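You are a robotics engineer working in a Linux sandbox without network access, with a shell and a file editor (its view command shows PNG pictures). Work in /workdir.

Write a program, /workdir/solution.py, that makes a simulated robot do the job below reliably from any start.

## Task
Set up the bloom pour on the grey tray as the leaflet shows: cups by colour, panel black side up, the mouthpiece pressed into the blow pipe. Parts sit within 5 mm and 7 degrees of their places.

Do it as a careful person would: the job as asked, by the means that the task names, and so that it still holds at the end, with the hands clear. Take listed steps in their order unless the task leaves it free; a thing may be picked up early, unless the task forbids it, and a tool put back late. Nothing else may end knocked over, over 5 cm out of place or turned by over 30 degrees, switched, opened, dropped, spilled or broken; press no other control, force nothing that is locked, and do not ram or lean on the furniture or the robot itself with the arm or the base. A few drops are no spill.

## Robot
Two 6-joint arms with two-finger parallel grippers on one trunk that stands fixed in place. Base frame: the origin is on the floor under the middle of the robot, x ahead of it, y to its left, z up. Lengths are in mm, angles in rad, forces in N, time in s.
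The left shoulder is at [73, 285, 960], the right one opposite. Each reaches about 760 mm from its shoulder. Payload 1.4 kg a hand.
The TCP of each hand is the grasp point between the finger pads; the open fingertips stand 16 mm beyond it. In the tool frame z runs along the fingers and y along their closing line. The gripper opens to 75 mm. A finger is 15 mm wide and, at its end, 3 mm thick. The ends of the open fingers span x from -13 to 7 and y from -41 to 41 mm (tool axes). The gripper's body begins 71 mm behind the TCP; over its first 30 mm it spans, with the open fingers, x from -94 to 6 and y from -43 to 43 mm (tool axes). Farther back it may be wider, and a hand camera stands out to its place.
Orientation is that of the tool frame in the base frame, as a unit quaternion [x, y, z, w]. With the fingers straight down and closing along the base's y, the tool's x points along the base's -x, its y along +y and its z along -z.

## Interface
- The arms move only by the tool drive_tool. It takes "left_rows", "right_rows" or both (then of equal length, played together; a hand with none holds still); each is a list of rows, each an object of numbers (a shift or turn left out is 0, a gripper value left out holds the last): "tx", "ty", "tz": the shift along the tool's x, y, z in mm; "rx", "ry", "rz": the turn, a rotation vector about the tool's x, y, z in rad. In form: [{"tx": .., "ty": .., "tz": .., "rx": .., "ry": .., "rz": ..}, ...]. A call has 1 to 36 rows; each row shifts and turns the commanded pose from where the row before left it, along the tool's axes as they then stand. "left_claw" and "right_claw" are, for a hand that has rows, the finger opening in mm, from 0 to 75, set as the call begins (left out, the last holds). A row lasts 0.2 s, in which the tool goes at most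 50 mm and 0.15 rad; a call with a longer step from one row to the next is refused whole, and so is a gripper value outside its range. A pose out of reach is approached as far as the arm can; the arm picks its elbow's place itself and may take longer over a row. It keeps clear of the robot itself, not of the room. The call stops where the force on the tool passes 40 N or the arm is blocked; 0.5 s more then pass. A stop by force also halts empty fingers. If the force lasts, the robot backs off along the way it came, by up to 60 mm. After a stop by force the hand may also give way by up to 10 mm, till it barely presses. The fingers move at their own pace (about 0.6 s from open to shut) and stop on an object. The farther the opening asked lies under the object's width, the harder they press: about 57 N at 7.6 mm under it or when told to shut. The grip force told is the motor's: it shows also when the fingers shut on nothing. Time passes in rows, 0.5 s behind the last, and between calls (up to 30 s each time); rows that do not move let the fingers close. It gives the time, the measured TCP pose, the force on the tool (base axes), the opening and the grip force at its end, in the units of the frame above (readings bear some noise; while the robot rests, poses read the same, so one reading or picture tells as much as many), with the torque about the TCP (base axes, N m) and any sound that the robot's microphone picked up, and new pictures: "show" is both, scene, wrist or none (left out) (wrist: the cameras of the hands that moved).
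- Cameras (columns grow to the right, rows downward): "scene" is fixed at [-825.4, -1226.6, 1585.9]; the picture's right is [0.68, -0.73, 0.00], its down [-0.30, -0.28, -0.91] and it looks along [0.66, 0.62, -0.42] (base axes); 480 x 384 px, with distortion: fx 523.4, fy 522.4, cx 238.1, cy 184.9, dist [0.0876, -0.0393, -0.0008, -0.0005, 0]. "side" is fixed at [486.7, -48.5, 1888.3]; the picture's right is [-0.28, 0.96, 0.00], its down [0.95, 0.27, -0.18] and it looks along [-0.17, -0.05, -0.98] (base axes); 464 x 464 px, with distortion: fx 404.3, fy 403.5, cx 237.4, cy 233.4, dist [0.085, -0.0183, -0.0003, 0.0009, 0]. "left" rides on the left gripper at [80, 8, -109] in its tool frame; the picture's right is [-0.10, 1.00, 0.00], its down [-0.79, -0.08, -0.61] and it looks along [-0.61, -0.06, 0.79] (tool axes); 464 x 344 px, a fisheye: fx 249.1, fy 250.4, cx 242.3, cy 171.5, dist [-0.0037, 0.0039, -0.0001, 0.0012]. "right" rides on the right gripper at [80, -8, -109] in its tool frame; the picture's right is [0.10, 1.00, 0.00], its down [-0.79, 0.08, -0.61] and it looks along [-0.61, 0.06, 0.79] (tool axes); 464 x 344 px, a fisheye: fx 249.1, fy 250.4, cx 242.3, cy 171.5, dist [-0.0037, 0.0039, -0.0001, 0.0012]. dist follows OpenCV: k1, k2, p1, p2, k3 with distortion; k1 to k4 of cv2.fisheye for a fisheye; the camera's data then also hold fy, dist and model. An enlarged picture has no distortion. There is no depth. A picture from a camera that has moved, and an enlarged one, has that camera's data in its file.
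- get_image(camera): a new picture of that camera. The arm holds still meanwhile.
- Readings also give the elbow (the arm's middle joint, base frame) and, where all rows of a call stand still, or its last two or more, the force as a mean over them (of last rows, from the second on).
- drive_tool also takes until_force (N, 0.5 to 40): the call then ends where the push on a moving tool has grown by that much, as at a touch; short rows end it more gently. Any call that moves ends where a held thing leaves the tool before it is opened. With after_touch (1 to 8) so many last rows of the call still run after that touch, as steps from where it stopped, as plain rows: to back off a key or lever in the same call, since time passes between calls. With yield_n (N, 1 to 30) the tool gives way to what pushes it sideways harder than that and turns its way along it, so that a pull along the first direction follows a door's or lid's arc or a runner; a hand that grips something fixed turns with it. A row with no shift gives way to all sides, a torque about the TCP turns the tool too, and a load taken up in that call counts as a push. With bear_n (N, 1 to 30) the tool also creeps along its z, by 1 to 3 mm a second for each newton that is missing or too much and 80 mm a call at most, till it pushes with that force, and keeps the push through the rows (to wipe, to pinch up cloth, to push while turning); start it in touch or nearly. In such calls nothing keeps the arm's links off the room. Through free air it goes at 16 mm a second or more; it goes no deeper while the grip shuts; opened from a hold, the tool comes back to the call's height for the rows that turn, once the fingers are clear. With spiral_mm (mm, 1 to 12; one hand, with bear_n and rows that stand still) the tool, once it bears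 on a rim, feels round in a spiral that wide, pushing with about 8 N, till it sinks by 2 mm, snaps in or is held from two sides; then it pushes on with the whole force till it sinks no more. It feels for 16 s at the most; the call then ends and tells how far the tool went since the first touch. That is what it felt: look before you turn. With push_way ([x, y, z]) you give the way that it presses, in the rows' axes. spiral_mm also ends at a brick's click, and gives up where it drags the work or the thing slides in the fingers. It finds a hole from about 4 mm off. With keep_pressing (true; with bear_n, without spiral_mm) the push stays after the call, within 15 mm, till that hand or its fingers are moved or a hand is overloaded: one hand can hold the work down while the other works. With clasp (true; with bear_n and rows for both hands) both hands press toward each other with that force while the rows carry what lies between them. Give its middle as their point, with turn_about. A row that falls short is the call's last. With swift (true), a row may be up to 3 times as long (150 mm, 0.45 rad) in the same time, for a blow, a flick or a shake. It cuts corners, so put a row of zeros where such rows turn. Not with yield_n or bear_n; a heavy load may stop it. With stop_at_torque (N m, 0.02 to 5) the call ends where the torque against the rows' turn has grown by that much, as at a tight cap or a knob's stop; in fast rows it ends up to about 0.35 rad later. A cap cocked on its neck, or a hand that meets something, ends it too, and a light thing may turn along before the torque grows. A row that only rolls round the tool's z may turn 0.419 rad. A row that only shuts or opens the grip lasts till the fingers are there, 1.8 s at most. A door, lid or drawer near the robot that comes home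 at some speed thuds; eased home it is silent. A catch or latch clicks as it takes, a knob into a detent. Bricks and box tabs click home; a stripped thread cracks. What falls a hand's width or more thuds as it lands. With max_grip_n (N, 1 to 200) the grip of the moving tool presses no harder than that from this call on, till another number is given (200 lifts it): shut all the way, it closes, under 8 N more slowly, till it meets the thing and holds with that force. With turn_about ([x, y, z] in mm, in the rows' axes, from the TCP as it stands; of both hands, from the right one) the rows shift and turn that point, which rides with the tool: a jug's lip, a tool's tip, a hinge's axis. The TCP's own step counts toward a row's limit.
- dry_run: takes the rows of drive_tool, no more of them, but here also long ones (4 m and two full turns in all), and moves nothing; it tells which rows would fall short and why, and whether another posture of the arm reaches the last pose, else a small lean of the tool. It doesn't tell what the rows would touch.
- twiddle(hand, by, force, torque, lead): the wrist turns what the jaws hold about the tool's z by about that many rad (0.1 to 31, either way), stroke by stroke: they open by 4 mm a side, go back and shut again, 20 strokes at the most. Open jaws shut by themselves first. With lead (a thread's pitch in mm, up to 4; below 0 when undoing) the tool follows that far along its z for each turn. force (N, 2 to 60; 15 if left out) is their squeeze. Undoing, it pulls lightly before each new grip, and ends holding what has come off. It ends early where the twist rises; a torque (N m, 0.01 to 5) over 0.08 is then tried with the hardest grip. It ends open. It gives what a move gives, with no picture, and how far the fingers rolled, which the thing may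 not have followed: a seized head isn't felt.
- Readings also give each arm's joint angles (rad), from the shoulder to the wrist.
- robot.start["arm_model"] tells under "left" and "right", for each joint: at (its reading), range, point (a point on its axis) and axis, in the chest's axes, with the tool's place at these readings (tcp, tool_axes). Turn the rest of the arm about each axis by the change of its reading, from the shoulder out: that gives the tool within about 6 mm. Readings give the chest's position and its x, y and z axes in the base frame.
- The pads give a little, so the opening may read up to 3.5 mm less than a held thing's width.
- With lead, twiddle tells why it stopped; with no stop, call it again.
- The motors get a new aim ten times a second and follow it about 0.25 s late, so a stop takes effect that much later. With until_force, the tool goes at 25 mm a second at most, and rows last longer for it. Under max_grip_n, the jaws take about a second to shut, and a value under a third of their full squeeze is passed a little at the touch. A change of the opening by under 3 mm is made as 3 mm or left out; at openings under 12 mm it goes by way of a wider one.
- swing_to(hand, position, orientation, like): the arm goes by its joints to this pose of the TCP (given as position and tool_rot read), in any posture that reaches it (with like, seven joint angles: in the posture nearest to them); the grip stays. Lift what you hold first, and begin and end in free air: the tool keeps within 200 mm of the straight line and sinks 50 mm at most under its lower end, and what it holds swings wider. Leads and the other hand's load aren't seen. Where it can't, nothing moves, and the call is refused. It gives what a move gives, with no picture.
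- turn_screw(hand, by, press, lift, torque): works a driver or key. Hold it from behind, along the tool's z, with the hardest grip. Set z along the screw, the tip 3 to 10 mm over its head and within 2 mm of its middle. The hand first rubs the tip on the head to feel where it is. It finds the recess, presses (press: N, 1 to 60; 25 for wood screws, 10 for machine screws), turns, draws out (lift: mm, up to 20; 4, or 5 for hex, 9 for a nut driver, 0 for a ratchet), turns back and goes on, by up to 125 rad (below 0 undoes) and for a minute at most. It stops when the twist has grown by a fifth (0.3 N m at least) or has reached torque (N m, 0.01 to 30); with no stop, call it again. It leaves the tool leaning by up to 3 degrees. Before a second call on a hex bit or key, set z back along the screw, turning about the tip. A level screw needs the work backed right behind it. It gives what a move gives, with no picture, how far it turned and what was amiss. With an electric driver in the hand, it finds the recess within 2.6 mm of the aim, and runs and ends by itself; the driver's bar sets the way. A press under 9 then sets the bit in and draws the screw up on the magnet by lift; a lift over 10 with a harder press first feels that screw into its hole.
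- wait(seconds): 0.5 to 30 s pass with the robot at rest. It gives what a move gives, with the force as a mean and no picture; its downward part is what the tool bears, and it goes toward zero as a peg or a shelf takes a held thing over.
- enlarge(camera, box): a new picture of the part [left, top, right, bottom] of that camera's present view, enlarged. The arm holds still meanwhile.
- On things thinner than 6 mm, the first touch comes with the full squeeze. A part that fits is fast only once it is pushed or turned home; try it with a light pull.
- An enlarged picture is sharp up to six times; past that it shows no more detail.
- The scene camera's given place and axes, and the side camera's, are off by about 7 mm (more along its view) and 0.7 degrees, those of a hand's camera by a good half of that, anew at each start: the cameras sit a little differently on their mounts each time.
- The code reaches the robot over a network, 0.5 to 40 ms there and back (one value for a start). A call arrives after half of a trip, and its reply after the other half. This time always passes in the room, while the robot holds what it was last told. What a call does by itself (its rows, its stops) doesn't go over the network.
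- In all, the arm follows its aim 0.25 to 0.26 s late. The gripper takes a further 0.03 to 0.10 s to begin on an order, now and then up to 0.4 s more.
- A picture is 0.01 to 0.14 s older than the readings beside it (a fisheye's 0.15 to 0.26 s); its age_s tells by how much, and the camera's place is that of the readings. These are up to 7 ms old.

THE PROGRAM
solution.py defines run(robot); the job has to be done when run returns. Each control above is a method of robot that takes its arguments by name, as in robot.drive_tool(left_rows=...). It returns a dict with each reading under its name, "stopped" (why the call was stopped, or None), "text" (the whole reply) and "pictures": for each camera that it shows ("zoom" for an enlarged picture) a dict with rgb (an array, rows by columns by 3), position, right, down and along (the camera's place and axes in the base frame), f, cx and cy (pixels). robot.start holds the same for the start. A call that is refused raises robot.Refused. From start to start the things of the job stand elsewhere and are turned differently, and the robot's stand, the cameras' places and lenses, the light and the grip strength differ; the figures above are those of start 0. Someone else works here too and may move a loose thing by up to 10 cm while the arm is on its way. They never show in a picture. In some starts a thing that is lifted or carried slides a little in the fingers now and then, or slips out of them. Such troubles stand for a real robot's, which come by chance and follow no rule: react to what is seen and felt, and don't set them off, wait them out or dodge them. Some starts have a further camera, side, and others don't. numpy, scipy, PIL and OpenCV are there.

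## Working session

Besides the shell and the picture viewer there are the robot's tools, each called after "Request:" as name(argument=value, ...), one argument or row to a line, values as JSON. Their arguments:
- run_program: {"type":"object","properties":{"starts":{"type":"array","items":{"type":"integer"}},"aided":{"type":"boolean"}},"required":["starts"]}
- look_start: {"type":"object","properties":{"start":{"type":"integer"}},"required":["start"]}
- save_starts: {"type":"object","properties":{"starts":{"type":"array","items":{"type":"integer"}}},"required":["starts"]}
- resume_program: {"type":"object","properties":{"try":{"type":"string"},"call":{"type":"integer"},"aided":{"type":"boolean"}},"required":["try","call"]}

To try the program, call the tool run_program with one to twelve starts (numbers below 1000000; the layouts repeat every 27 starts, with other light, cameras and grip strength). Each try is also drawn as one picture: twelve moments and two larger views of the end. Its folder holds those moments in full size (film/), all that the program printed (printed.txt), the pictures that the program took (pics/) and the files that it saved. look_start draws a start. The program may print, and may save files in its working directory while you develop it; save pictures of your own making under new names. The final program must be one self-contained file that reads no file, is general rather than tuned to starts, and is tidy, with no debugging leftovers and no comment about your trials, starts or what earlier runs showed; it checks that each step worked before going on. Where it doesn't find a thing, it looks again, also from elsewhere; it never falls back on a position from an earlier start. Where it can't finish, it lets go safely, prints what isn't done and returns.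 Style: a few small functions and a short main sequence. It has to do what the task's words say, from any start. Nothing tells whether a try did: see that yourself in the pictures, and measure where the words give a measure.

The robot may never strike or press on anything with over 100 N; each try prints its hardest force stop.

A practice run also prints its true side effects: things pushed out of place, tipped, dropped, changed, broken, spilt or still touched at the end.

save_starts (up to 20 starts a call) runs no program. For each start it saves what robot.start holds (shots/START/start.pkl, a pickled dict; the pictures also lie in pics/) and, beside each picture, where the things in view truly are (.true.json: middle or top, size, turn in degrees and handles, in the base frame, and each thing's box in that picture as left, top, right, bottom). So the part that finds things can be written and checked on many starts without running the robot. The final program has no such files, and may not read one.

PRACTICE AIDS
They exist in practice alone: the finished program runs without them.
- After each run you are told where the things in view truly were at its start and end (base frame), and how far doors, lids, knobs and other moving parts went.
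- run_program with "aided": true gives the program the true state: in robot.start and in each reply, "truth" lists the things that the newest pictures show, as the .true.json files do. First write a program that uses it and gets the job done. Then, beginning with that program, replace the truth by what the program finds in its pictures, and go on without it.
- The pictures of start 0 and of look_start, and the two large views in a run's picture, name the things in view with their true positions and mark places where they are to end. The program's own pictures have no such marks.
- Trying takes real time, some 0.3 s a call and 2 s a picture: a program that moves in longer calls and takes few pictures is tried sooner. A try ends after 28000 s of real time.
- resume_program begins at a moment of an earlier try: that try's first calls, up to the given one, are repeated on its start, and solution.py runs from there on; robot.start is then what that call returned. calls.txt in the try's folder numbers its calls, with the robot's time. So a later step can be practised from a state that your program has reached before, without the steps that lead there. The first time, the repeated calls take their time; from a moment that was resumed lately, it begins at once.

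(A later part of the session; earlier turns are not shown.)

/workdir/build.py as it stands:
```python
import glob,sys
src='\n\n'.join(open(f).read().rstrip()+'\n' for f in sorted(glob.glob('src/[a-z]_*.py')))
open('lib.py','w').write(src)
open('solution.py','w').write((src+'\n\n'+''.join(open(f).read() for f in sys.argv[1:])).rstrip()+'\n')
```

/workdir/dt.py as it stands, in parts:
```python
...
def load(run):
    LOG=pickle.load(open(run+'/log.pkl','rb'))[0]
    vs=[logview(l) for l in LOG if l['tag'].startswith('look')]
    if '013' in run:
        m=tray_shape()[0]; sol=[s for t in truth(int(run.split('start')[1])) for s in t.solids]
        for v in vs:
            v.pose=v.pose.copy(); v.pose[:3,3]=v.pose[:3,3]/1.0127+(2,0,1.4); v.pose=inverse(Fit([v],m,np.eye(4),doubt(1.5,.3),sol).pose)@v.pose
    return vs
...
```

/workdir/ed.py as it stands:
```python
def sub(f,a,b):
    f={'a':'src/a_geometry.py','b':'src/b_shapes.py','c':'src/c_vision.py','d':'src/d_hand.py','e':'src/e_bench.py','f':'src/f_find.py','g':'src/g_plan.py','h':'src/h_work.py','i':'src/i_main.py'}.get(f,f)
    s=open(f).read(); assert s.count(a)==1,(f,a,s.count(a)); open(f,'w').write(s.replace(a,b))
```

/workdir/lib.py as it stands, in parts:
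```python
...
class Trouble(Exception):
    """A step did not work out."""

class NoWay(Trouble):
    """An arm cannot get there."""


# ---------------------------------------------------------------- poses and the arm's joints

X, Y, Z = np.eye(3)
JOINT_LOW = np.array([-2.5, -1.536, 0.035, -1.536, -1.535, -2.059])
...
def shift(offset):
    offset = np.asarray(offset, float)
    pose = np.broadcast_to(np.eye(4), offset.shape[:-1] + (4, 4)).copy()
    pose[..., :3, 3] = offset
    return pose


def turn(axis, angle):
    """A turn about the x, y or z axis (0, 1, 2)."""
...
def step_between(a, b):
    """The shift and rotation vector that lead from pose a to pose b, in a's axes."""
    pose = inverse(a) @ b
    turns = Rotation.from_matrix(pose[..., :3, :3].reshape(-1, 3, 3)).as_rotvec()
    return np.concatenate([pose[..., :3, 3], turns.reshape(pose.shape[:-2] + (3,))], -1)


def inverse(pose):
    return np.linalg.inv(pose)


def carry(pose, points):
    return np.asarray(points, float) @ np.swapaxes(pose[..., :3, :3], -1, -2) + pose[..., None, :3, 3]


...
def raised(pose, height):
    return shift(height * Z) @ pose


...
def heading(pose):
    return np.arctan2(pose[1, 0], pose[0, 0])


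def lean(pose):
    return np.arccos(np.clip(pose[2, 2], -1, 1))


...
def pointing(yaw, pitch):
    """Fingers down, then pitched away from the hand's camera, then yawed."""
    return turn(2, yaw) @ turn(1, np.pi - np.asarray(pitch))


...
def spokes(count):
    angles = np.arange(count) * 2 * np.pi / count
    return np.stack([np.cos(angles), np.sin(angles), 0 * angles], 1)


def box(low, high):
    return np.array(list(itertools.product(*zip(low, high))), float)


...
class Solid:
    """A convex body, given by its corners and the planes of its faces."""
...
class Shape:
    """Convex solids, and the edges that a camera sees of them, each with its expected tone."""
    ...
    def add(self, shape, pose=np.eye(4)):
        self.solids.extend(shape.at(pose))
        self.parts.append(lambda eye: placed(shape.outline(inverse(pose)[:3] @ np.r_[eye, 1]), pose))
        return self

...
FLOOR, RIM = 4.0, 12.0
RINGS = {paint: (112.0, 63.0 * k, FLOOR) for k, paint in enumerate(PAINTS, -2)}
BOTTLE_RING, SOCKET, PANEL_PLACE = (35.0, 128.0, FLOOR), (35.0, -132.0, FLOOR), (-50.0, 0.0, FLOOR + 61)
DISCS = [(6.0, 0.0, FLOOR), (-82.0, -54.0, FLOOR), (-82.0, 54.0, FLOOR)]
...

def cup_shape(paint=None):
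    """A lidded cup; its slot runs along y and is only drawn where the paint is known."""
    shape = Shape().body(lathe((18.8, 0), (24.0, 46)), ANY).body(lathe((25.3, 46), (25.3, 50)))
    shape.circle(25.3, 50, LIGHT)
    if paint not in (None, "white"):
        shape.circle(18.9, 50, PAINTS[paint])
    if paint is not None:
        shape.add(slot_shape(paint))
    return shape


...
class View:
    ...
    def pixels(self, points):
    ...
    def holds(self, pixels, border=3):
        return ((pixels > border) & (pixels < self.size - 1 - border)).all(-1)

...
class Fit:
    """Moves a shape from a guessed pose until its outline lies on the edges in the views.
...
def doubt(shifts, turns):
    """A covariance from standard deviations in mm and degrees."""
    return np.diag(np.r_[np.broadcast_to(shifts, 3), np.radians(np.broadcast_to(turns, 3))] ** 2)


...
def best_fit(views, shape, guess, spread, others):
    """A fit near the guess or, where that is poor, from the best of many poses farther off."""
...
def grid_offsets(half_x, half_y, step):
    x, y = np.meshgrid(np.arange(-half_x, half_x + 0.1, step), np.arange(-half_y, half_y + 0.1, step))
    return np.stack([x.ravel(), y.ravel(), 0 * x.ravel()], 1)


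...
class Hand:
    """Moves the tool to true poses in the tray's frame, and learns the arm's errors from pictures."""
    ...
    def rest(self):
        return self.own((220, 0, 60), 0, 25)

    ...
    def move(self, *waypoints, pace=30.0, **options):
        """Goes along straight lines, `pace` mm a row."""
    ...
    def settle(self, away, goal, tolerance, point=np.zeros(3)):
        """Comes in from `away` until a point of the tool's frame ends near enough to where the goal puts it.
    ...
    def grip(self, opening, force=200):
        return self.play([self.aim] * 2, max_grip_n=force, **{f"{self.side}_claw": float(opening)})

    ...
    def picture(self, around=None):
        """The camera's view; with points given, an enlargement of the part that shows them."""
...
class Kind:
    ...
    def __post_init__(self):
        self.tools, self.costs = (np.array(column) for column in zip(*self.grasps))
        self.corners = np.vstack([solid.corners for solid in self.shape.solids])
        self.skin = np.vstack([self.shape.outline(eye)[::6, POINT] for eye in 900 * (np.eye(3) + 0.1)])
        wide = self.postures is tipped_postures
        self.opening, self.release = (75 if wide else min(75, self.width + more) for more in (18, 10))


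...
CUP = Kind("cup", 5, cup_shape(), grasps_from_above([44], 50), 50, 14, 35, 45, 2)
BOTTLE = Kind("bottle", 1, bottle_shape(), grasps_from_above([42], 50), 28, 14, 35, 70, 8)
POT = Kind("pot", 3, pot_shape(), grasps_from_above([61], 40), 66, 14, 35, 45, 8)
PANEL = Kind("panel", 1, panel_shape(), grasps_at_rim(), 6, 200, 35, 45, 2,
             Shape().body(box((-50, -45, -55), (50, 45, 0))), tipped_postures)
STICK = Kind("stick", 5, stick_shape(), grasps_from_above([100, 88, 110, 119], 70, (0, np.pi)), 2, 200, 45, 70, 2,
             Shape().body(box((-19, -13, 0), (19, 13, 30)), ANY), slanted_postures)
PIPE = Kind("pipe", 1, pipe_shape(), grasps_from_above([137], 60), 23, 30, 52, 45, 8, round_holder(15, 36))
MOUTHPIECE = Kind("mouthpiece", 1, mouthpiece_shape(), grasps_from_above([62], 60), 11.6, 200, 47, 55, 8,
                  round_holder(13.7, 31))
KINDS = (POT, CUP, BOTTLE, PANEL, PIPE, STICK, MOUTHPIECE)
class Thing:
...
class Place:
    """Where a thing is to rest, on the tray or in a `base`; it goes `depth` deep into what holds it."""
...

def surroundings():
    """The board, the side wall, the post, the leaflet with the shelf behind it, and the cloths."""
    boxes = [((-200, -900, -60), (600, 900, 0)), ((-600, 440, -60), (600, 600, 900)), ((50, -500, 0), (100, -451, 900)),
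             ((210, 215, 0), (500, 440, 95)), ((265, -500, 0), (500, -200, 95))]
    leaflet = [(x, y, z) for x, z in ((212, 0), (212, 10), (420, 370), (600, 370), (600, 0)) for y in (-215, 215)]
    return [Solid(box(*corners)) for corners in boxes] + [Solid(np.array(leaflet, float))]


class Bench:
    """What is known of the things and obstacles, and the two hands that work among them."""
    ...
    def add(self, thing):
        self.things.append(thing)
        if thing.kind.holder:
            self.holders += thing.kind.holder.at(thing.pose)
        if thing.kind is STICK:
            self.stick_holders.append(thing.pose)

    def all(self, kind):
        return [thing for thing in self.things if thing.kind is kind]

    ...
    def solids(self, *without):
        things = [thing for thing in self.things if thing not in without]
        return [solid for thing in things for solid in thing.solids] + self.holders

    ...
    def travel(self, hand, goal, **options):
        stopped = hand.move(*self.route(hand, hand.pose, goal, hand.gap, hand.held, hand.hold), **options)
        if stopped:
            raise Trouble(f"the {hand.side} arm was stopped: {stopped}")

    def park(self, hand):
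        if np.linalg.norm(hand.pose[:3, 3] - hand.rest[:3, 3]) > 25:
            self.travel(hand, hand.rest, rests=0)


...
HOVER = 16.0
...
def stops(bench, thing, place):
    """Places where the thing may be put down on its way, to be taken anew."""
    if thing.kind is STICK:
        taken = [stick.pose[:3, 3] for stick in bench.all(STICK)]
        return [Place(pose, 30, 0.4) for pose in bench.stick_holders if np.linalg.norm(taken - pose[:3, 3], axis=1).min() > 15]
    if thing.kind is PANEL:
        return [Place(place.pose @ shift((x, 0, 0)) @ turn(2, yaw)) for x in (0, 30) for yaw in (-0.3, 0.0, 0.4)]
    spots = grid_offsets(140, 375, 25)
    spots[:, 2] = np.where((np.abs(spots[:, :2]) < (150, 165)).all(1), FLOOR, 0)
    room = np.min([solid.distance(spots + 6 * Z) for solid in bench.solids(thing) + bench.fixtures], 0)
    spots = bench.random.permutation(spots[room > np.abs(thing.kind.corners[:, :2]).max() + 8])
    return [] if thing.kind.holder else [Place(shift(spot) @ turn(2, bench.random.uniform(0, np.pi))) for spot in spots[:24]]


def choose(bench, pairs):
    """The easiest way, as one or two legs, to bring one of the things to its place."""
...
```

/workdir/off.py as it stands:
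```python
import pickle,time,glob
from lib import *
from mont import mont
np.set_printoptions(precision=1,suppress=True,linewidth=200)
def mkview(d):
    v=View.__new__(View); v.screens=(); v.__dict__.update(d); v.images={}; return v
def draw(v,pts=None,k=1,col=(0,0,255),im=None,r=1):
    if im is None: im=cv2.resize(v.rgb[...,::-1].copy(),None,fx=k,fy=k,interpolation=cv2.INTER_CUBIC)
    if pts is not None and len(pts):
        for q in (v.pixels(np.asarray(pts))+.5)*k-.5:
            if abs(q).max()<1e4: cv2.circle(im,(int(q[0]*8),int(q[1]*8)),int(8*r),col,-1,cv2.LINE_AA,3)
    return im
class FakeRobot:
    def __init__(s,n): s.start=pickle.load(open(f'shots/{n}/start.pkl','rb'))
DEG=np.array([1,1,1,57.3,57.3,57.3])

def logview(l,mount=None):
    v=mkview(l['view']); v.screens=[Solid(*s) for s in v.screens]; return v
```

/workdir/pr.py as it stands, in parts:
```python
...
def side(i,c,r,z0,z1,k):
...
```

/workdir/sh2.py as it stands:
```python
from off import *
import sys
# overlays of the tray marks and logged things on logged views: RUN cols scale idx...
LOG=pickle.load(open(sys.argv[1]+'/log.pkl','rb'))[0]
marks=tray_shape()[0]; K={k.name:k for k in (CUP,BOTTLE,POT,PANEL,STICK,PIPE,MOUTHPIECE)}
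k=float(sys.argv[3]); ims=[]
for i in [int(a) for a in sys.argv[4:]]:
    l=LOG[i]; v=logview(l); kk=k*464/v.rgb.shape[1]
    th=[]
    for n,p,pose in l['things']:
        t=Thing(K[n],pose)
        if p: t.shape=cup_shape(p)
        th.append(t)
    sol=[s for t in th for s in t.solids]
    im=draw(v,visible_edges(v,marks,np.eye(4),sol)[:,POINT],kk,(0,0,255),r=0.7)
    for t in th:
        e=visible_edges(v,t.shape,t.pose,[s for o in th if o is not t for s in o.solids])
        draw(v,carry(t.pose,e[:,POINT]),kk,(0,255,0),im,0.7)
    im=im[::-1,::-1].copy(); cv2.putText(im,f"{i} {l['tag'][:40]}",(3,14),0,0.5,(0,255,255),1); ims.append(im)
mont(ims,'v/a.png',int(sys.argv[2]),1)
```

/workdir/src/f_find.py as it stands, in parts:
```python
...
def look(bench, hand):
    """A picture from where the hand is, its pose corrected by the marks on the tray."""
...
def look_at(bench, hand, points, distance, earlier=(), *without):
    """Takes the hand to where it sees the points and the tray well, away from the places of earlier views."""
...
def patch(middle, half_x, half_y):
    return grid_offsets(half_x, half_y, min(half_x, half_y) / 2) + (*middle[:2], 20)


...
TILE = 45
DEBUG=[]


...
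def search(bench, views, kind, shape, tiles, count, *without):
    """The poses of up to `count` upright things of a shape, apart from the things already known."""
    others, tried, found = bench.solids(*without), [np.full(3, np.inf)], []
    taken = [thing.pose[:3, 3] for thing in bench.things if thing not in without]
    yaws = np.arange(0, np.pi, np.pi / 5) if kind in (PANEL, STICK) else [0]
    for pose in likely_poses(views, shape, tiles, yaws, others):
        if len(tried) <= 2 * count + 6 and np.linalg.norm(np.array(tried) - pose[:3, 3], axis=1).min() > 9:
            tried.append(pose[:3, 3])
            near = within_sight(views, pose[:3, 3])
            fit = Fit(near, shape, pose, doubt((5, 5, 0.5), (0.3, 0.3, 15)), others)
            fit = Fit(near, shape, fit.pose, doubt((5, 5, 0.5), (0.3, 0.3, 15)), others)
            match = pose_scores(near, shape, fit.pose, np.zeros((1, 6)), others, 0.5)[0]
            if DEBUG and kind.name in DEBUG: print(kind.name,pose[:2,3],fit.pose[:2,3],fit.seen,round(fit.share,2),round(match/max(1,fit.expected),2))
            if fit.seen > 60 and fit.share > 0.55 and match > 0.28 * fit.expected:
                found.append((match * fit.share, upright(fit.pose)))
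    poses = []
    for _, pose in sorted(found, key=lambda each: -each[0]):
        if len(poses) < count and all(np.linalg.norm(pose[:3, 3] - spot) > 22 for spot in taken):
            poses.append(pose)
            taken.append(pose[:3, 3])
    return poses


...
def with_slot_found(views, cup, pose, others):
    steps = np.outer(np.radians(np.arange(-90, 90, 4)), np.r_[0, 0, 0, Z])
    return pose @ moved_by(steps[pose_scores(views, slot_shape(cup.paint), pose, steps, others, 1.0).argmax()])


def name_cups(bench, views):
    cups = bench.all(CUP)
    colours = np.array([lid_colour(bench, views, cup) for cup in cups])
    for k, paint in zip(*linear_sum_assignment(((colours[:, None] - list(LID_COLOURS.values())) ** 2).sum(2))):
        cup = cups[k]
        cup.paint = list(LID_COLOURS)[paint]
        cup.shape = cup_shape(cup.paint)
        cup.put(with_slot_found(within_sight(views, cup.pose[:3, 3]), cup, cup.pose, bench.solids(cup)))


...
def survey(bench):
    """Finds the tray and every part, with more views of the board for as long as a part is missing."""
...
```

```bash
cd /workdir && python - <<'EOF'
from ed import sub
sub('f','''            if DEBUG and kind.name in DEBUG: print(kind.name,pose[:2,3],fit.pose[:2,3],fit.seen,round(fit.share,2),round(match/max(1,fit.expected),2))
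''','')
sub('f','\nDEBUG=[]','')
s=open('src/f_find.py').read()
s+='''

# ---------------------------------------------------------------- keeping track of the parts

def inspect(bench, hand, points):
    """A whole picture and, if it shows any of the points, an enlargement of them."""
    view = look(bench, hand)
    shown = points[view.holds(view.pixels(points))]
    return [view, hand.picture(shown)] if len(shown) > 1 else [view]


def outline_points(thing):
    return carry(thing.pose, thing.kind.skin)


def refit(bench, views, thing):
    """Measures a resting thing anew, near where it was; returns the fit."""
    others, wobble = bench.solids(thing) + bench.fixtures, thing.kind.wobble
    fit = best_fit(views, thing.shape, thing.pose, doubt((2.5, 2.5, 1), (wobble, wobble, 5)), others)
    if fit.good and thing.kind is CUP:
        turned = with_slot_found(views, thing, fit.pose, others)
        fit = Fit(views, thing.shape, turned, doubt(1, (0.2, 0.2, 4)), others)
    if fit.good:
        thing.put(fit.pose)
    return fit


def measure_hold(bench, views, hand):
    """Measures how the thing sits in the fingers; it can slide along the pads and swing about their line."""
    thing = hand.held
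    shape = Shape().add(thing.shape, hand.hold)
    fit = best_fit(views, shape, hand.pose, doubt((2, 0.6, 2), (1, 3, 1 if thing.kind in (STICK, PANEL) else 2)),
                   bench.solids(thing) + bench.fixtures)
    if fit.good:
        hand.hold = inverse(hand.pose) @ fit.pose @ hand.hold
        thing.put(hand.pose @ hand.hold)
    return fit


def relocate(bench, thing):
    """Looks for a thing that is not where it was: around that place first, then all over the board."""
    last, views = thing.pose[:3, 3] * (1, 1, 0), []
    height = 55 if thing.kind is PANEL else 0
    bench.unexplored = [Solid(box(last - (130, 130, 0), last + (130, 130, height + np.ptp(thing.kind.corners[:, 2]))))]
    tiles = grid_offsets(4 * TILE, 10 * TILE, TILE)
    tiles[:, 2] = height or ground_height(tiles)
    hands = sorted(bench.hands, key=lambda hand: -hand.sign * last[1])
    looks = [(hands[0], last)] * 3 + [(hand, (x, y * hand.sign)) for hand in hands for y in (300, 60) for x in (-70, 70)]
    for count, (hand, spot) in enumerate(looks):
        bench.park(bench.other(hand))
        views.append(look_at(bench, hand, patch(spot, 100, 100), 300, views, thing))
        near = tiles[np.linalg.norm(tiles - last, axis=1) < (170 if count < 3 else 1000)]
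        shape = cup_shape(thing.paint, slot=False) if thing.kind is CUP else thing.shape
        for pose in search(bench, views, thing.kind, shape, near, 1, thing) if count else ():
            thing.put(pose)
            thing.place, bench.unexplored = None, []
            refit(bench, views, thing)
            return
    raise Lost(f"the {thing} was not found again")
'''
open('src/f_find.py','w').write(s)
sub('a','''class NoWay(Trouble):
    """An arm cannot get there."""
''','''class NoWay(Trouble):
    """An arm cannot get there."""


class Lost(Exception):
    """A part is out of the robot's power."""
''')
sub('b','''def cup_shape(paint=None):
    """A lidded cup; its slot runs along y and is only drawn where the paint is known."""''','''def cup_shape(paint=None, slot=False):
    """A lidded cup; its slot runs along y."""''')
sub('b','''    if paint is not None:
        shape.add''','''    if slot:
        shape.add''')
sub('f','cup.shape = cup_shape(cup.paint)','cup.shape = cup_shape(cup.paint, slot=True)')
sub('f','cup_shape(thing.paint, slot=False)','cup_shape(thing.paint)')
sub('sh2.py','cup_shape(p)','cup_shape(p,True)')
sub('e','''        wide = self.postures is tipped_postures
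''','''        self.wobble = 2.5 if self.holder and self.postures is not tipped_postures else 0.3
        wide = self.postures is tipped_postures
''')
sub('e','''def surroundings():''','''def ground_height(points):
    return np.where((np.abs(points[:, :2]) < (150, 165)).all(1), FLOOR, 0)


def surroundings():''')
sub('g','np.where((np.abs(spots[:, :2]) < (150, 165)).all(1), FLOOR, 0)','ground_height(spots)')
EOF
cat > src/h_work.py <<'EOF'
# ---------------------------------------------------------------- taking and putting down

def miss(hand, goal, point=np.zeros(3)):
    """How far, level, a point of the tool's frame is from where the goal would put it."""
    return np.linalg.norm((carry(hand.pose, [point]) - carry(goal, [point]))[0, :2])


def check_around(bench, hand, thing):
    """Measures the thing and its neighbours; where one has been moved, finds it and gives up the plan."""
    planned = thing.pose
    views = inspect(bench, hand, outline_points(thing))
    gone = [] if refit(bench, views, thing).good else [thing]
    for other in bench.things:
        if other is not thing and other.kind.holder is None and np.linalg.norm(other.pose[:3, 3] - planned[:3, 3]) < 200:
            fit = best_fit(views[:1], other.shape, other.pose, doubt(1.5, 0.5), bench.solids(other) + bench.fixtures)
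            if fit.expected > 70 and fit.share < 0.35:
                gone.append(other)
    for each in gone:
        relocate(bench, each)
    step = step_between(planned, thing.pose)
    if gone or np.linalg.norm(step[:2]) > 8 or abs(step[5]) > 0.2:
        raise Trouble(f"things have been moved near the {thing}")


def pick(bench, leg):
    hand, thing, kind = leg.hand, leg.thing, leg.thing.kind
    bench.park(bench.other(hand))
    hand.grip(kind.opening)
    bench.travel(hand, thing.pose @ leg.come @ shift(-kind.back * Z))
    check_around(bench, hand, thing)
    for _ in range(3):
        goal = thing.pose @ leg.come
        hand.move(goal @ shift(-30 * Z), pace=15, rests=0)
        arrived = hand.settle(goal @ shift(-15 * Z), goal, 1.2)
        if not (arrived and refit(bench, [hand.picture(outline_points(thing))], thing).good):
            hand.move(goal @ shift(-kind.back * Z))
            raise Trouble(f"the fingers did not get round the {thing}")
        if miss(hand, thing.pose @ leg.come) < 2:
            break
    if kind is PANEL:
        hand.move(thing.pose @ leg.take, pace=8)
    hand.grip(0, kind.force)
    if abs(hand.gap + 2 - kind.width) > 6:
        hand.grip(kind.opening)
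        hand.move(thing.pose @ leg.come, goal @ shift(-kind.back * Z))
        raise Trouble(f"the fingers did not shut on the {thing}")
    hand.held, hand.hold = thing, inverse(leg.take) if kind is PANEL else inverse(hand.pose) @ thing.pose
    hand.hold = inverse(leg.grasp) if kind is PANEL else shift(-(hand.hold @ leg.grasp)[1, 3] * Y) @ hand.hold
    hand.move(raised(hand.pose, kind.lift), pace=12, rests=0)


def look_over_place(bench, hand, place):
    """Measures the held thing and what is to take it."""
    thing = hand.held
    thing.put(hand.pose @ hand.hold)
    mouth = carry(place.pose, 14 * spokes(8) + place.depth * Z)
    views = inspect(bench, hand, np.vstack([outline_points(thing), mouth]))
    if place.base:
        refit(bench, views, place.base)
    if not measure_hold(bench, views, hand).good:
        raise Trouble(f"the {thing} is not seen in the fingers")


def put(bench, leg):
    hand, thing, kind, place = leg.hand, leg.thing, leg.thing.kind, leg.place
    posture = leg.leave @ inverse(leg.grasp)

    def goal(height):
        return raised(place.pose @ posture @ inverse(hand.hold), height)

    def lowered_to(height):
        return not hand.move(goal(height), pace=8) and hand.pose[2, 3] < goal(height)[2, 3] + 4

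    bench.travel(hand, goal(place.depth + HOVER))
    look_over_place(bench, hand, place)
    for attempt in range(6):
        hand.settle(goal(place.depth + HOVER), goal(place.depth + 4), place.tolerance, hand.hold[:3, 3])
        look_over_place(bench, hand, place)
        if miss(hand, goal(0), hand.hold[:3, 3]) < place.tolerance * (1.3 + attempt / 3):
            if lowered_to(max(0, place.depth - 9)) and lowered_to(0):
                break
            hand.move(goal(place.depth + HOVER))
            look_over_place(bench, hand, place)
    else:
        raise Trouble(f"the {thing} does not go into its place")
    away = hand.pose @ inverse(leg.leave) @ leg.go
    thing.put(place.pose @ turn(2, heading(posture)))
    hand.grip(kind.release)
    hand.held, thing.place = None, place
    hand.move(away, away @ shift(-kind.back * Z), pace=12)
    views = inspect(bench, hand, outline_points(thing))
    if kind is PANEL:
        views.append(look_at(bench, hand, outline_points(thing), 280, (), thing))
    if not refit(bench, views, thing).good:
        relocate(bench, thing)


def misfit(thing, place):
    """How far (mm) the thing's middle is from its place, and by how much (degrees) it is turned or leans."""
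    pose = inverse(place.pose) @ thing.pose
    middle = thing.kind.corners[:, 2].max() / 2 * Z
    turned = (heading(pose) + np.pi / 2) % np.pi - np.pi / 2 if thing.kind.spins == 2 else 0
    return np.linalg.norm(carry(pose, [middle]) - middle), np.degrees(np.hypot(turned, lean(pose)))


def sits(thing, place):
    return thing.paint == place.paint and bool(np.all(np.less(misfit(thing, place), (3.8, 5.5))))


def next_way(bench, kind, places):
    """The legs for the next thing of a kind; none once all places are filled."""
    things = bench.all(kind)
    free = [thing for thing in things if not any(sits(thing, place) for place in places)]
    empty = [place for place in places if not any(sits(thing, place) for thing in things)]
    astray = [(thing, place) for thing in free for place in empty if thing.paint == place.paint and misfit(thing, place)[0] < 30]
    pairs = astray or [(thing, place) for thing in free for place in empty if thing.paint == place.paint]
    return choose(bench, pairs) if pairs else []


def fill(bench, kind, places):
    """Brings the things of one kind to their places."""
    for _ in range(3 * len(places) + 4):
        legs = next_way(bench, kind, places)
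        if not legs:
            return
        try:
            pick(bench, legs[0])
            put(bench, legs[0])
        except Trouble as trouble:
            print(trouble)
            if legs[0].hand.held:
                raise
    raise Trouble(f"not every {kind.name} sits in its place")
EOF
cat > src/i_main.py <<'EOF'
# ---------------------------------------------------------------- the job

def leaflet_steps(bench):
    """Each kind of part with its places, in the order of the leaflet."""
    pipe, = bench.all(PIPE)
    return [(CUP, [Place(shift(at), 16, paint=paint) for paint, at in RINGS.items()]),
            (BOTTLE, [Place(shift(BOTTLE_RING), 17.5, 0.7)]),
            (POT, [Place(shift(at), 10) for at in DISCS]),
            (PANEL, [Place(shift(PANEL_PLACE))]),
            (STICK, [Place(shift(3 * Z) @ turn(2, np.pi / 2), 47, 0.8, cup) for cup in bench.all(CUP)]),
            (PIPE, [Place(shift(SOCKET), 40, 0.8)]),
            (MOUTHPIECE, [Place(shift(128 * Z), 18, 0.6, pipe)])]
EOF
cat > x/dbg.py <<'EOF'
import pickle, time, sys, traceback
np.set_printoptions(precision=1, suppress=True, linewidth=200)
LOG=[]; DEG=np.array([1,1,1,57.3,57.3,57.3]); T0=time.time(); CALLS=[0]; BENCH=[]
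def P(x,y,z,yaw=0,pitch=0): return shift((x,y,z))@pointing(np.radians(yaw),np.radians(pitch))
DBG=open('dbg.txt','w')
def dbg(*a): print(*a,file=DBG,flush=True)
class Counted:
    def __init__(s,r): s.r=r; s.start=r.start; s.Refused=r.Refused
    def __getattr__(s,n):
        def f(**k):
            a=getattr(s.r,n)(**k); CALLS[0]+=1
            if a.get('stopped'): dbg('   STOP',CALLS[0],a['stopped'])
            if n=='drive_tool':
                for line in a['text'].split('\n'):
                    if 'sound' in line.lower() or 'heard' in line.lower(): dbg('   SOUND',CALLS[0],line[:200])
            return a
        return f
def wrap(owner,name,after):
    old=getattr(owner,name) if not isinstance(owner,dict) else owner[name]
    def new(*a,**k):
        r=old(*a,**k); after(r,*a,**k); return r
    new.__name__=name
    if isinstance(owner,dict): owner[name]=new
    else: setattr(owner,name,new)
def _pic(v,self,around=None):
    f=sys._getframe(1); names=[]
    while f and len(names)<4:
        if f.f_code.co_name not in('new','inspect','<listcomp>'): names.append(f.f_code.co_name)
        f=f.f_back
    LOG.append(dict(tag='<'.join(names),side=self.side,v=v,tool=self.pose,angles=self.angles,gap=self.gap,mount=self.mount,held=str(self.held),hold=self.hold,t=self.reply['time_s'],call=CALLS[0],things=snap()))
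def snap(): return [(t.kind.name,t.paint,t.pose) for t in BENCH[0].things] if BENCH else []
def resnap():
    for l in LOG[-2:]:
        if l['t']==LOG[-1]['t']: l['things']=snap()
wrap(Hand,'picture',_pic)
wrap(Bench,'__init__',lambda r,self,*a: BENCH.append(self))
def fs(f): return f'{f.seen}/{f.share:.2f}'
wrap(Hand,'calibrate',lambda f,self,*a: dbg(f'  #{len(LOG)-1} cal {self.side[0]} {fs(f)}',f.step*DEG))
wrap(Hand,'settle',lambda r,self,away,goal,tol,point=np.zeros(3): dbg('  settle',r,(carry(self.pose,[point])-carry(goal,[point]))[0],'call',CALLS[0]))
wrap(Hand,'grip',lambda r,self,o,*a: dbg(f"  grip {o:.0f} -> {self.gap:.1f} {self.reply[self.side+'_grasp_force']:.0f}N z {self.pose[2,3]:.1f}"))
G=globals()
wrap(G,'refit',lambda f,b,v,t: (dbg(f'  #{len(LOG)-1} refit {t} {fs(f)}',f.step*DEG,'->',t.pose[:3,3],f'yaw {np.degrees(heading(t.pose)):.0f} lean {np.degrees(lean(t.pose)):.1f}'),resnap()))
wrap(G,'measure_hold',lambda f,b,v,h: (dbg(f'  #{len(LOG)-1} hold {fs(f)}',f.step*DEG),resnap()))
def _way(legs,b,*a):
    save(b)
    for l in legs:
        T=l.rest@l.take; y=T[:3,1]
        dbg(f"== call {CALLS[0]} t{time.time()-T0:.0f} {l.hand.side} {l.thing} {l.rest[:2,3]} -> {l.place.pose[:3,3]} cost {l.cost:.0f} yaw {np.degrees(np.arctan2(-y[0],y[1])):.0f} pitch {np.degrees(np.arccos(-T[2,2])):.0f} h {l.grasp[2,3]:.0f}")
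wrap(G,'next_way',_way)
wrap(G,'put',lambda r,b,l: dbg(f'  PUT {l.thing} misfit',np.round(misfit(l.thing,l.place),1)))
_relocate=relocate
def relocate(b,t): dbg(f'  RELOCATE {t}'); _relocate(b,t); dbg(f'  found {t}',t.pose[:3,3])
HAND_KEYS=('errors','covariance','leads','aim','angles','mount')
def save(b):
    st=dict(hands=[{k:getattr(h,k) for k in HAND_KEYS} for h in b.hands],things=[(t.kind.name,t.paint,t.pose,t.place is not None) for t in b.things],
            holders=[(s.corners,s.planes) for s in b.holders],stick_holders=b.stick_holders,replies=[{k:v for k,v in h.reply.items() if k!='pictures'} for h in b.hands],start=START[0],calls=CALLS[0])
    pickle.dump(st,open(f'state{CALLS[0]}.pkl','wb'))
START=[]
def make_bench(robot,state=None):
    robot=Counted(robot)
    if state: st=pickle.load(open(state,'rb')); robot.start=st['start']; CALLS[0]=st['calls']
    START.append(robot.start)
    b=Bench([Hand(robot,s) for s in ('left','right')])
    if state:
        for h,d,r in zip(b.hands,st['hands'],st['replies']): h.__dict__.update(d); h.reply=r
        for n,p,pose,placed_ in st['things']:
            t=Thing([k for k in KINDS if k.name==n][0],pose); t.paint=p; t.place=Place(pose) if placed_ else None
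            if p: t.shape=cup_shape(p,True)
            b.things.append(t)
        b.holders=[Solid(*s) for s in st['holders']]; b.stick_holders=st['stick_holders']; b.unexplored=[]
    return b
def dump():
    for l in LOG:
        l['view']={k:x for k,x in l.pop('v').__dict__.items() if k!='images'}; l['view']['screens']=[(s.corners.astype('f4'),s.planes.astype('f4')) for s in l['view']['screens']]
    pickle.dump((LOG,[(h.errors,h.leads) for h in BENCH[0].hands]),open('log.pkl','wb'))
EOF
cat > x/s2.py <<'EOF'
STATE=None
UPTO=3
def run(robot):
    bench=make_bench(robot,STATE)
    try:
        if not STATE:
            for h in bench.hands[::-1]: h.move(h.rest,rests=0)
            survey(bench)
        for kind,places in leaflet_steps(bench)[:UPTO]: fill(bench,kind,places)
        save(bench)
    except Exception: traceback.print_exc(limit=-3)
    finally: dump(); print('real',round(time.time()-T0))
EOF
python build.py x/dbg.py x/s2.py && cd /tmp && python -c "
import sys; sys.path.insert(0,'/workdir'); import solution"
```

```text
(no output)
```

Request:
run_program(
  starts=[7,8],
)

```text
start 7: the program ran to its end; ended at 232 s after 147 calls; force stops 0; side effects: bs cup pink is still touched; picture: runs/014_start7/film.png
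truly, at the start (base frame, mm): stand pot middle [492.0, 287.0, 759.0], turned -130.0 degrees; stand pot middle [492.0, 412.0, 759.0], turned 180.0 degrees; primed oval panel middle [317.0, 352.0, 787.0], turned -90.0 degrees; mixing stick middle [533.0, -145.0, 794.0], turned 0.0 degrees; lidded black paint cup middle [342.0, -258.0, 754.0], turned -90.0 degrees; lidded white paint cup middle [241.0, -326.0, 754.0], turned 93.0 degrees; stand pot middle [437.0, -250.0, 759.0], turned -80.0 degrees; lidded pink paint cup middle [267.0, -258.0, 754.0], turned -90.0 degrees; mixing stick middle [533.0, -268.0, 794.0], turned 0.0 degrees; mixing stick middle [533.0, -186.0, 794.0], turned 0.0 degrees; lidded yellow paint cup middle [267.0, -178.0, 754.0], turned -90.0 degrees; mixing stick middle [533.0, -309.0, 794.0], turned 0.0 degrees; lidded purple paint cup middle [342.0, -178.0, 754.0], turned -90.0 degrees; activator bottle middle [330.0, -358.0, 771.0], turned 100.0 degrees; short blow pipe middle [427.0, -345.0, 802.0], turned 180.0 degrees; mixing stick middle [533.0, -227.0, 794.0], turned 0.0 degrees
truly, at the end (base frame, mm): stand pot middle [492.0, 287.0, 759.0], turned -130.0 degrees; stand pot middle [492.0, 412.0, 759.0], turned 180.0 degrees; primed oval panel middle [317.0, 352.0, 787.0], turned -90.0 degrees; mixing stick middle [533.0, -145.0, 794.0], turned 0.0 degrees; lidded black paint cup middle [342.0, -258.0, 754.0], turned -90.0 degrees; lidded white paint cup middle [241.0, -326.0, 754.0], turned 93.0 degrees; stand pot middle [437.0, -250.0, 759.0], turned -80.0 degrees; lidded pink paint cup middle [495.0, -20.0, 778.0], turned -113.0 degrees; mixing stick middle [533.0, -268.0, 794.0], turned 0.0 degrees; mixing stick middle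 [533.0, -186.0, 794.0], turned 0.0 degrees; lidded yellow paint cup middle [505.0, -80.0, 759.0], turned -90.0 degrees; mixing stick middle [533.0, -309.0, 794.0], turned 0.0 degrees; lidded purple paint cup middle [504.0, 48.0, 759.0], turned -90.0 degrees; activator bottle middle [330.0, -358.0, 771.0], turned 100.0 degrees; short blow pipe middle [427.0, -345.0, 802.0], turned 180.0 degrees; mixing stick middle [533.0, -227.0, 794.0], turned 0.0 degrees
the pink cup is not seen in the fingers
Traceback (most recent call last):
  File "solution.py", line 1556, in new
    r=old(*a,**k); after(r,*a,**k); return r
  File "solution.py", line 1469, in put
    look_over_place(bench, hand, place)
    ~~~~~~~~~~~~~~~^^^^^^^^^^^^^^^^^^^^
  File "solution.py", line 1447, in look_over_place
    raise Trouble(f"the {thing} is not seen in the fingers")
<run_path>.Trouble: the pink cup is not seen in the fingers
real 268

start 8: the program ran to its end; ended at 227 s after 133 calls; force stops 0; side effects: bs cup pink is still touched; picture: runs/014_start8/film.png
truly, at the start (base frame, mm): stand pot middle [542.0, 337.0, 759.0], turned -130.0 degrees; stand pot middle [542.0, 462.0, 759.0], turned 180.0 degrees; primed oval panel middle [367.0, 402.0, 787.0], turned -90.0 degrees; mixing stick middle [583.0, -95.0, 794.0], turned 0.0 degrees; lidded black paint cup middle [392.0, -208.0, 754.0], turned -90.0 degrees; lidded white paint cup middle [317.0, -288.0, 754.0], turned -90.0 degrees; stand pot middle [487.0, -200.0, 759.0], turned -80.0 degrees; lidded pink paint cup middle [317.0, -208.0, 754.0], turned -90.0 degrees; mixing stick middle [583.0, -218.0, 794.0], turned 0.0 degrees; mixing stick middle [583.0, -136.0, 794.0], turned 0.0 degrees;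 lidded yellow paint cup middle [317.0, -128.0, 754.0], turned -90.0 degrees; mixing stick middle [583.0, -259.0, 794.0], turned 0.0 degrees; lidded purple paint cup middle [392.0, -128.0, 754.0], turned -90.0 degrees; activator bottle middle [392.0, -288.0, 771.0], turned -90.0 degrees; short blow pipe middle [477.0, -295.0, 802.0], turned 180.0 degrees; mixing stick middle [583.0, -177.0, 794.0], turned 0.0 degrees
truly, at the end (base frame, mm): stand pot middle [542.0, 337.0, 759.0], turned -130.0 degrees; stand pot middle [542.0, 462.0, 759.0], turned 180.0 degrees; primed oval panel middle [367.0, 402.0, 787.0], turned -90.0 degrees; mixing stick middle [583.0, -95.0, 794.0], turned 0.0 degrees; lidded black paint cup middle [392.0, -208.0, 754.0], turned -90.0 degrees; lidded white paint cup middle [317.0, -288.0, 754.0], turned -90.0 degrees; stand pot middle [487.0, -200.0, 759.0], turned -80.0 degrees; lidded pink paint cup middle [553.0, 37.0, 787.0], turned -90.0 degrees; mixing stick middle [583.0, -218.0, 794.0], turned 0.0 degrees; mixing stick middle [583.0, -136.0, 794.0], turned 0.0 degrees; lidded yellow paint cup middle [553.0, -29.0, 759.0], turned -91.0 degrees; mixing stick middle [583.0, -259.0, 794.0], turned 0.0 degrees; lidded purple paint cup middle [555.0, 96.0, 759.0], turned -90.0 degrees; activator bottle middle [392.0, -288.0, 771.0], turned -90.0 degrees; short blow pipe middle [477.0, -295.0, 802.0], turned 180.0 degrees; mixing stick middle [583.0, -177.0, 794.0], turned 0.0 degrees
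the pink cup is not seen in the fingers
Traceback (most recent call last):
  File "solution.py", line 1556, in new
    r=old(*a,**k); after(r,*a,**k); return r
  File "solution.py", line 1461, in put
    look_over_place(bench, hand, place)
    ~~~~~~~~~~~~~~~^^^^^^^^^^^^^^^^^^^^
  File "solution.py", line 1447, in look_over_place
    raise Trouble(f"the {thing} is not seen in the fingers")
<run_path>.Trouble: the pink cup is not seen in the fingers
real 250
```

```bash
cd /workdir && cat > lg.sh <<'EOF'
#!/bin/bash
# lg.sh RUN [grep-pattern] : compact debug log
sed -e 's/\[ */[/g; s/  */ /g; s/ \]/]/g; s/-0\. /0 /g; s/\. / /g; s/\.\]/]/g' runs/$1/dbg.txt
EOF
chmod +x lg.sh; ./lg.sh 014_start7 | tail -n +15
```

```text
== call 36 t117 left purple cup [-50.4 -225] -> [112 0 4] cost 13 yaw -44 pitch 20 h 44
 grip 68 -> 68.0 0N z 299.3
 #18 cal l 146/0.92 [1.5 0.5 1 0 -0.2 0.1]
 #19 refit purple cup 265/0.68 [0 0 0 0 0 -1.8] -> [-50.4 -225.4 0.9] yaw 0 lean 0.4
 settle True [-0.7 -0.6 1.5] call 44
 #20 refit purple cup 149/0.76 [-0.1 0.1 0.1 0 0 1.8] -> [-50.6 -225.1 1.8] yaw 0 lean 0.3
 grip 0 -> 48.6 9N z 47.6
 #21 cal l 309/0.75 [-0.3 -1.6 1.2 -0.2 -0.2 -0.1]
 #22 hold 199/0.53 [-0.4 0.3 -0.3 -0.2 -0.2 0.5]
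 settle False [-1.4 -1.6 -4] call 55
 #23 cal l 277/0.73 [0.8 0.8 0.3 0 -0.1 0.1]
 #24 hold 189/0.57 [0.8 0 -0.6 -0.1 2.4 -0.4]
 settle True [-1.6 -0.9 -1] call 62
 #25 cal l 281/0.74 [0.4 0.2 0.2 0 -0.1 0.1]
 #26 hold 198/0.54 [-0.7 -0.1 0.8 0.1 -0.7 0.4]
 settle True [-0.9 0.1 -0.6] call 69
 #27 cal l 279/0.72 [0.6 -0.4 0.4 0 -0.1 0.1]
 #28 hold 195/0.52 [0.1 0 -0.2 0.1 0.1 -0]
 #29 cal l 283/0.71 [0.8 -0.5 0.7 -0.1 -0.2 0.1]
 #30 hold 196/0.53 [-0.2 0 0.2 -0.1 -0.3 0.1]
 settle True [0.6 0.6 1.3] call 76
 #31 cal l 280/0.71 [-0.2 -0.2 0 0 0 -0]
 #32 hold 198/0.54 [0.1 0 -0.2 0.1 0.1 -0]
 #33 cal l 285/0.73 [1.2 -0.6 1.1 -0.2 -0.2 0.1]
 #34 hold 209/0.56 [-0.2 -0.1 0.3 0 -0.2 0]
 settle True [0.1 -0.4 2.8] call 84
 #35 cal l 278/0.71 [-0.6 0 -0.2 0 0.1 0]
 #36 hold 199/0.54 [0.1 0 -0.2 0 0 -0]
 #37 cal l 297/0.74 [1 -0.8 1.3 -0.2 -0.2 0]
 #38 hold 189/0.51 [0 0 0 0 -0.2 -0]
 settle True [0 0.9 1.7] call 92
 #39 cal l 278/0.71 [-0.2 0.2 -0.3 0.1 0 0.1]
 #40 hold 187/0.51 [0.1 0 -0.2 0 -0.1 0]
 grip 60 -> 60.2 0N z 49.9
 #41 cal l 332/0.79 [1.1 0.3 0.8 -0.1 -0.1 0.2]
 #42 refit purple cup 199/0.60 [-0.1 0.1 0.1 0 0 -1.8] -> [111.6 2.3 5.5] yaw 1 lean 0.6
 PUT purple cup misfit [2.6 0.9]
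== call 100 t207 left yellow cup [-125.3 -225] -> [112 -126 4] cost 12 yaw -75 pitch 30 h 44
 grip 68 -> 68.3 0N z 91.5
 #43 cal l 21/1.00 [0.2 -0.6 0.3 -0.1 0 -0]
 #44 refit yellow cup 262/0.66 [0 0 0 0 0 -1.9] -> [-124.3 -225.3 0.9] yaw 0 lean 0.2
 settle True [-0.8 0.7 -0.1] call 106
 #45 refit yellow cup 150/0.75 [0 0 0 0 0 -1.9] -> [-124.9 -225.9 1.4] yaw -0 lean 0.3
 grip 0 -> 47.9 13N z 43.9
 #46 cal l 128/0.76 [0.2 -1.6 0.7 -0.1 0 -0.1]
 #47 hold 210/0.57 [0.5 0.3 0.2 -0.2 0 0]
 settle True [0.2 0.8 1.4] call 113
 #48 cal l 126/0.76 [0.6 1 -0.8 0.1 0 0.1]
 #49 hold 217/0.59 [0.2 0 -0.2 0 0.1 -0.1]
 grip 60 -> 59.8 0N z 47.9
 #50 cal l 144/0.78 [0.5 -0.1 0.3 -0.1 0 0.1]
 #51 refit yellow cup 225/0.67 [0 0.1 0 0 0 -1.9] -> [113 -125.2 5.5] yaw 0 lean 0.3
 PUT yellow cup misfit [1.9 0.5]
== call 121 t234 left pink cup [-125.3 -304.7] -> [112 -63 4] cost 19 yaw -73 pitch 50 h 44
 grip 68 -> 67.7 0N z 84.3
 #52 cal l 0/0.00 [0 0 0 0 0 0]
 #53 refit pink cup 321/0.79 [0 0 0 0 0 -1.9] -> [-124.2 -304.3 0.7] yaw 1 lean 0.2
 settle True [0.4 -0.8 -0.3] call 127
 #54 refit pink cup 128/0.62 [0.2 0.3 0 0 0 0.6] -> [-124.2 -304.3 1.1] yaw 24 lean 0.2
 grip 0 -> 47.9 16N z 45.1
 #55 cal l 181/0.93 [-0.3 -0.6 0.2 -0.1 0.1 -0.1]
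 #56 hold 172/0.56 [1.5 0.5 -1.7 0 0.5 0.1]
 settle True [2.6 -0.4 1.4] call 138
 #57 cal l 146/0.88 [-0.1 0.5 -0.9 0 0.1 -0]
 #58 hold 183/0.59 [1.1 0.5 -2.4 0.1 -0.9 0.1]
 settle True [0.8 -0.9 1.2] call 141
 #59 cal l 138/0.86 [0.7 -0.1 0.9 -0.1 -0.1 -0]
 #60 hold 167/0.55 [0.7 0.3 -0.9 0 0.2 0.2]
 #61 cal l 148/0.93 [1.1 0 0.6 -0.1 -0.1 0]
 #62 hold 140/0.46 [0.2 -0.1 0.2 -0.2 0.3 0.5]
```

```bash
cd /workdir && python sh2.py runs/014_start7 4 1 19 20 27 28 53 54 59 60
```

```text
(no output)
```

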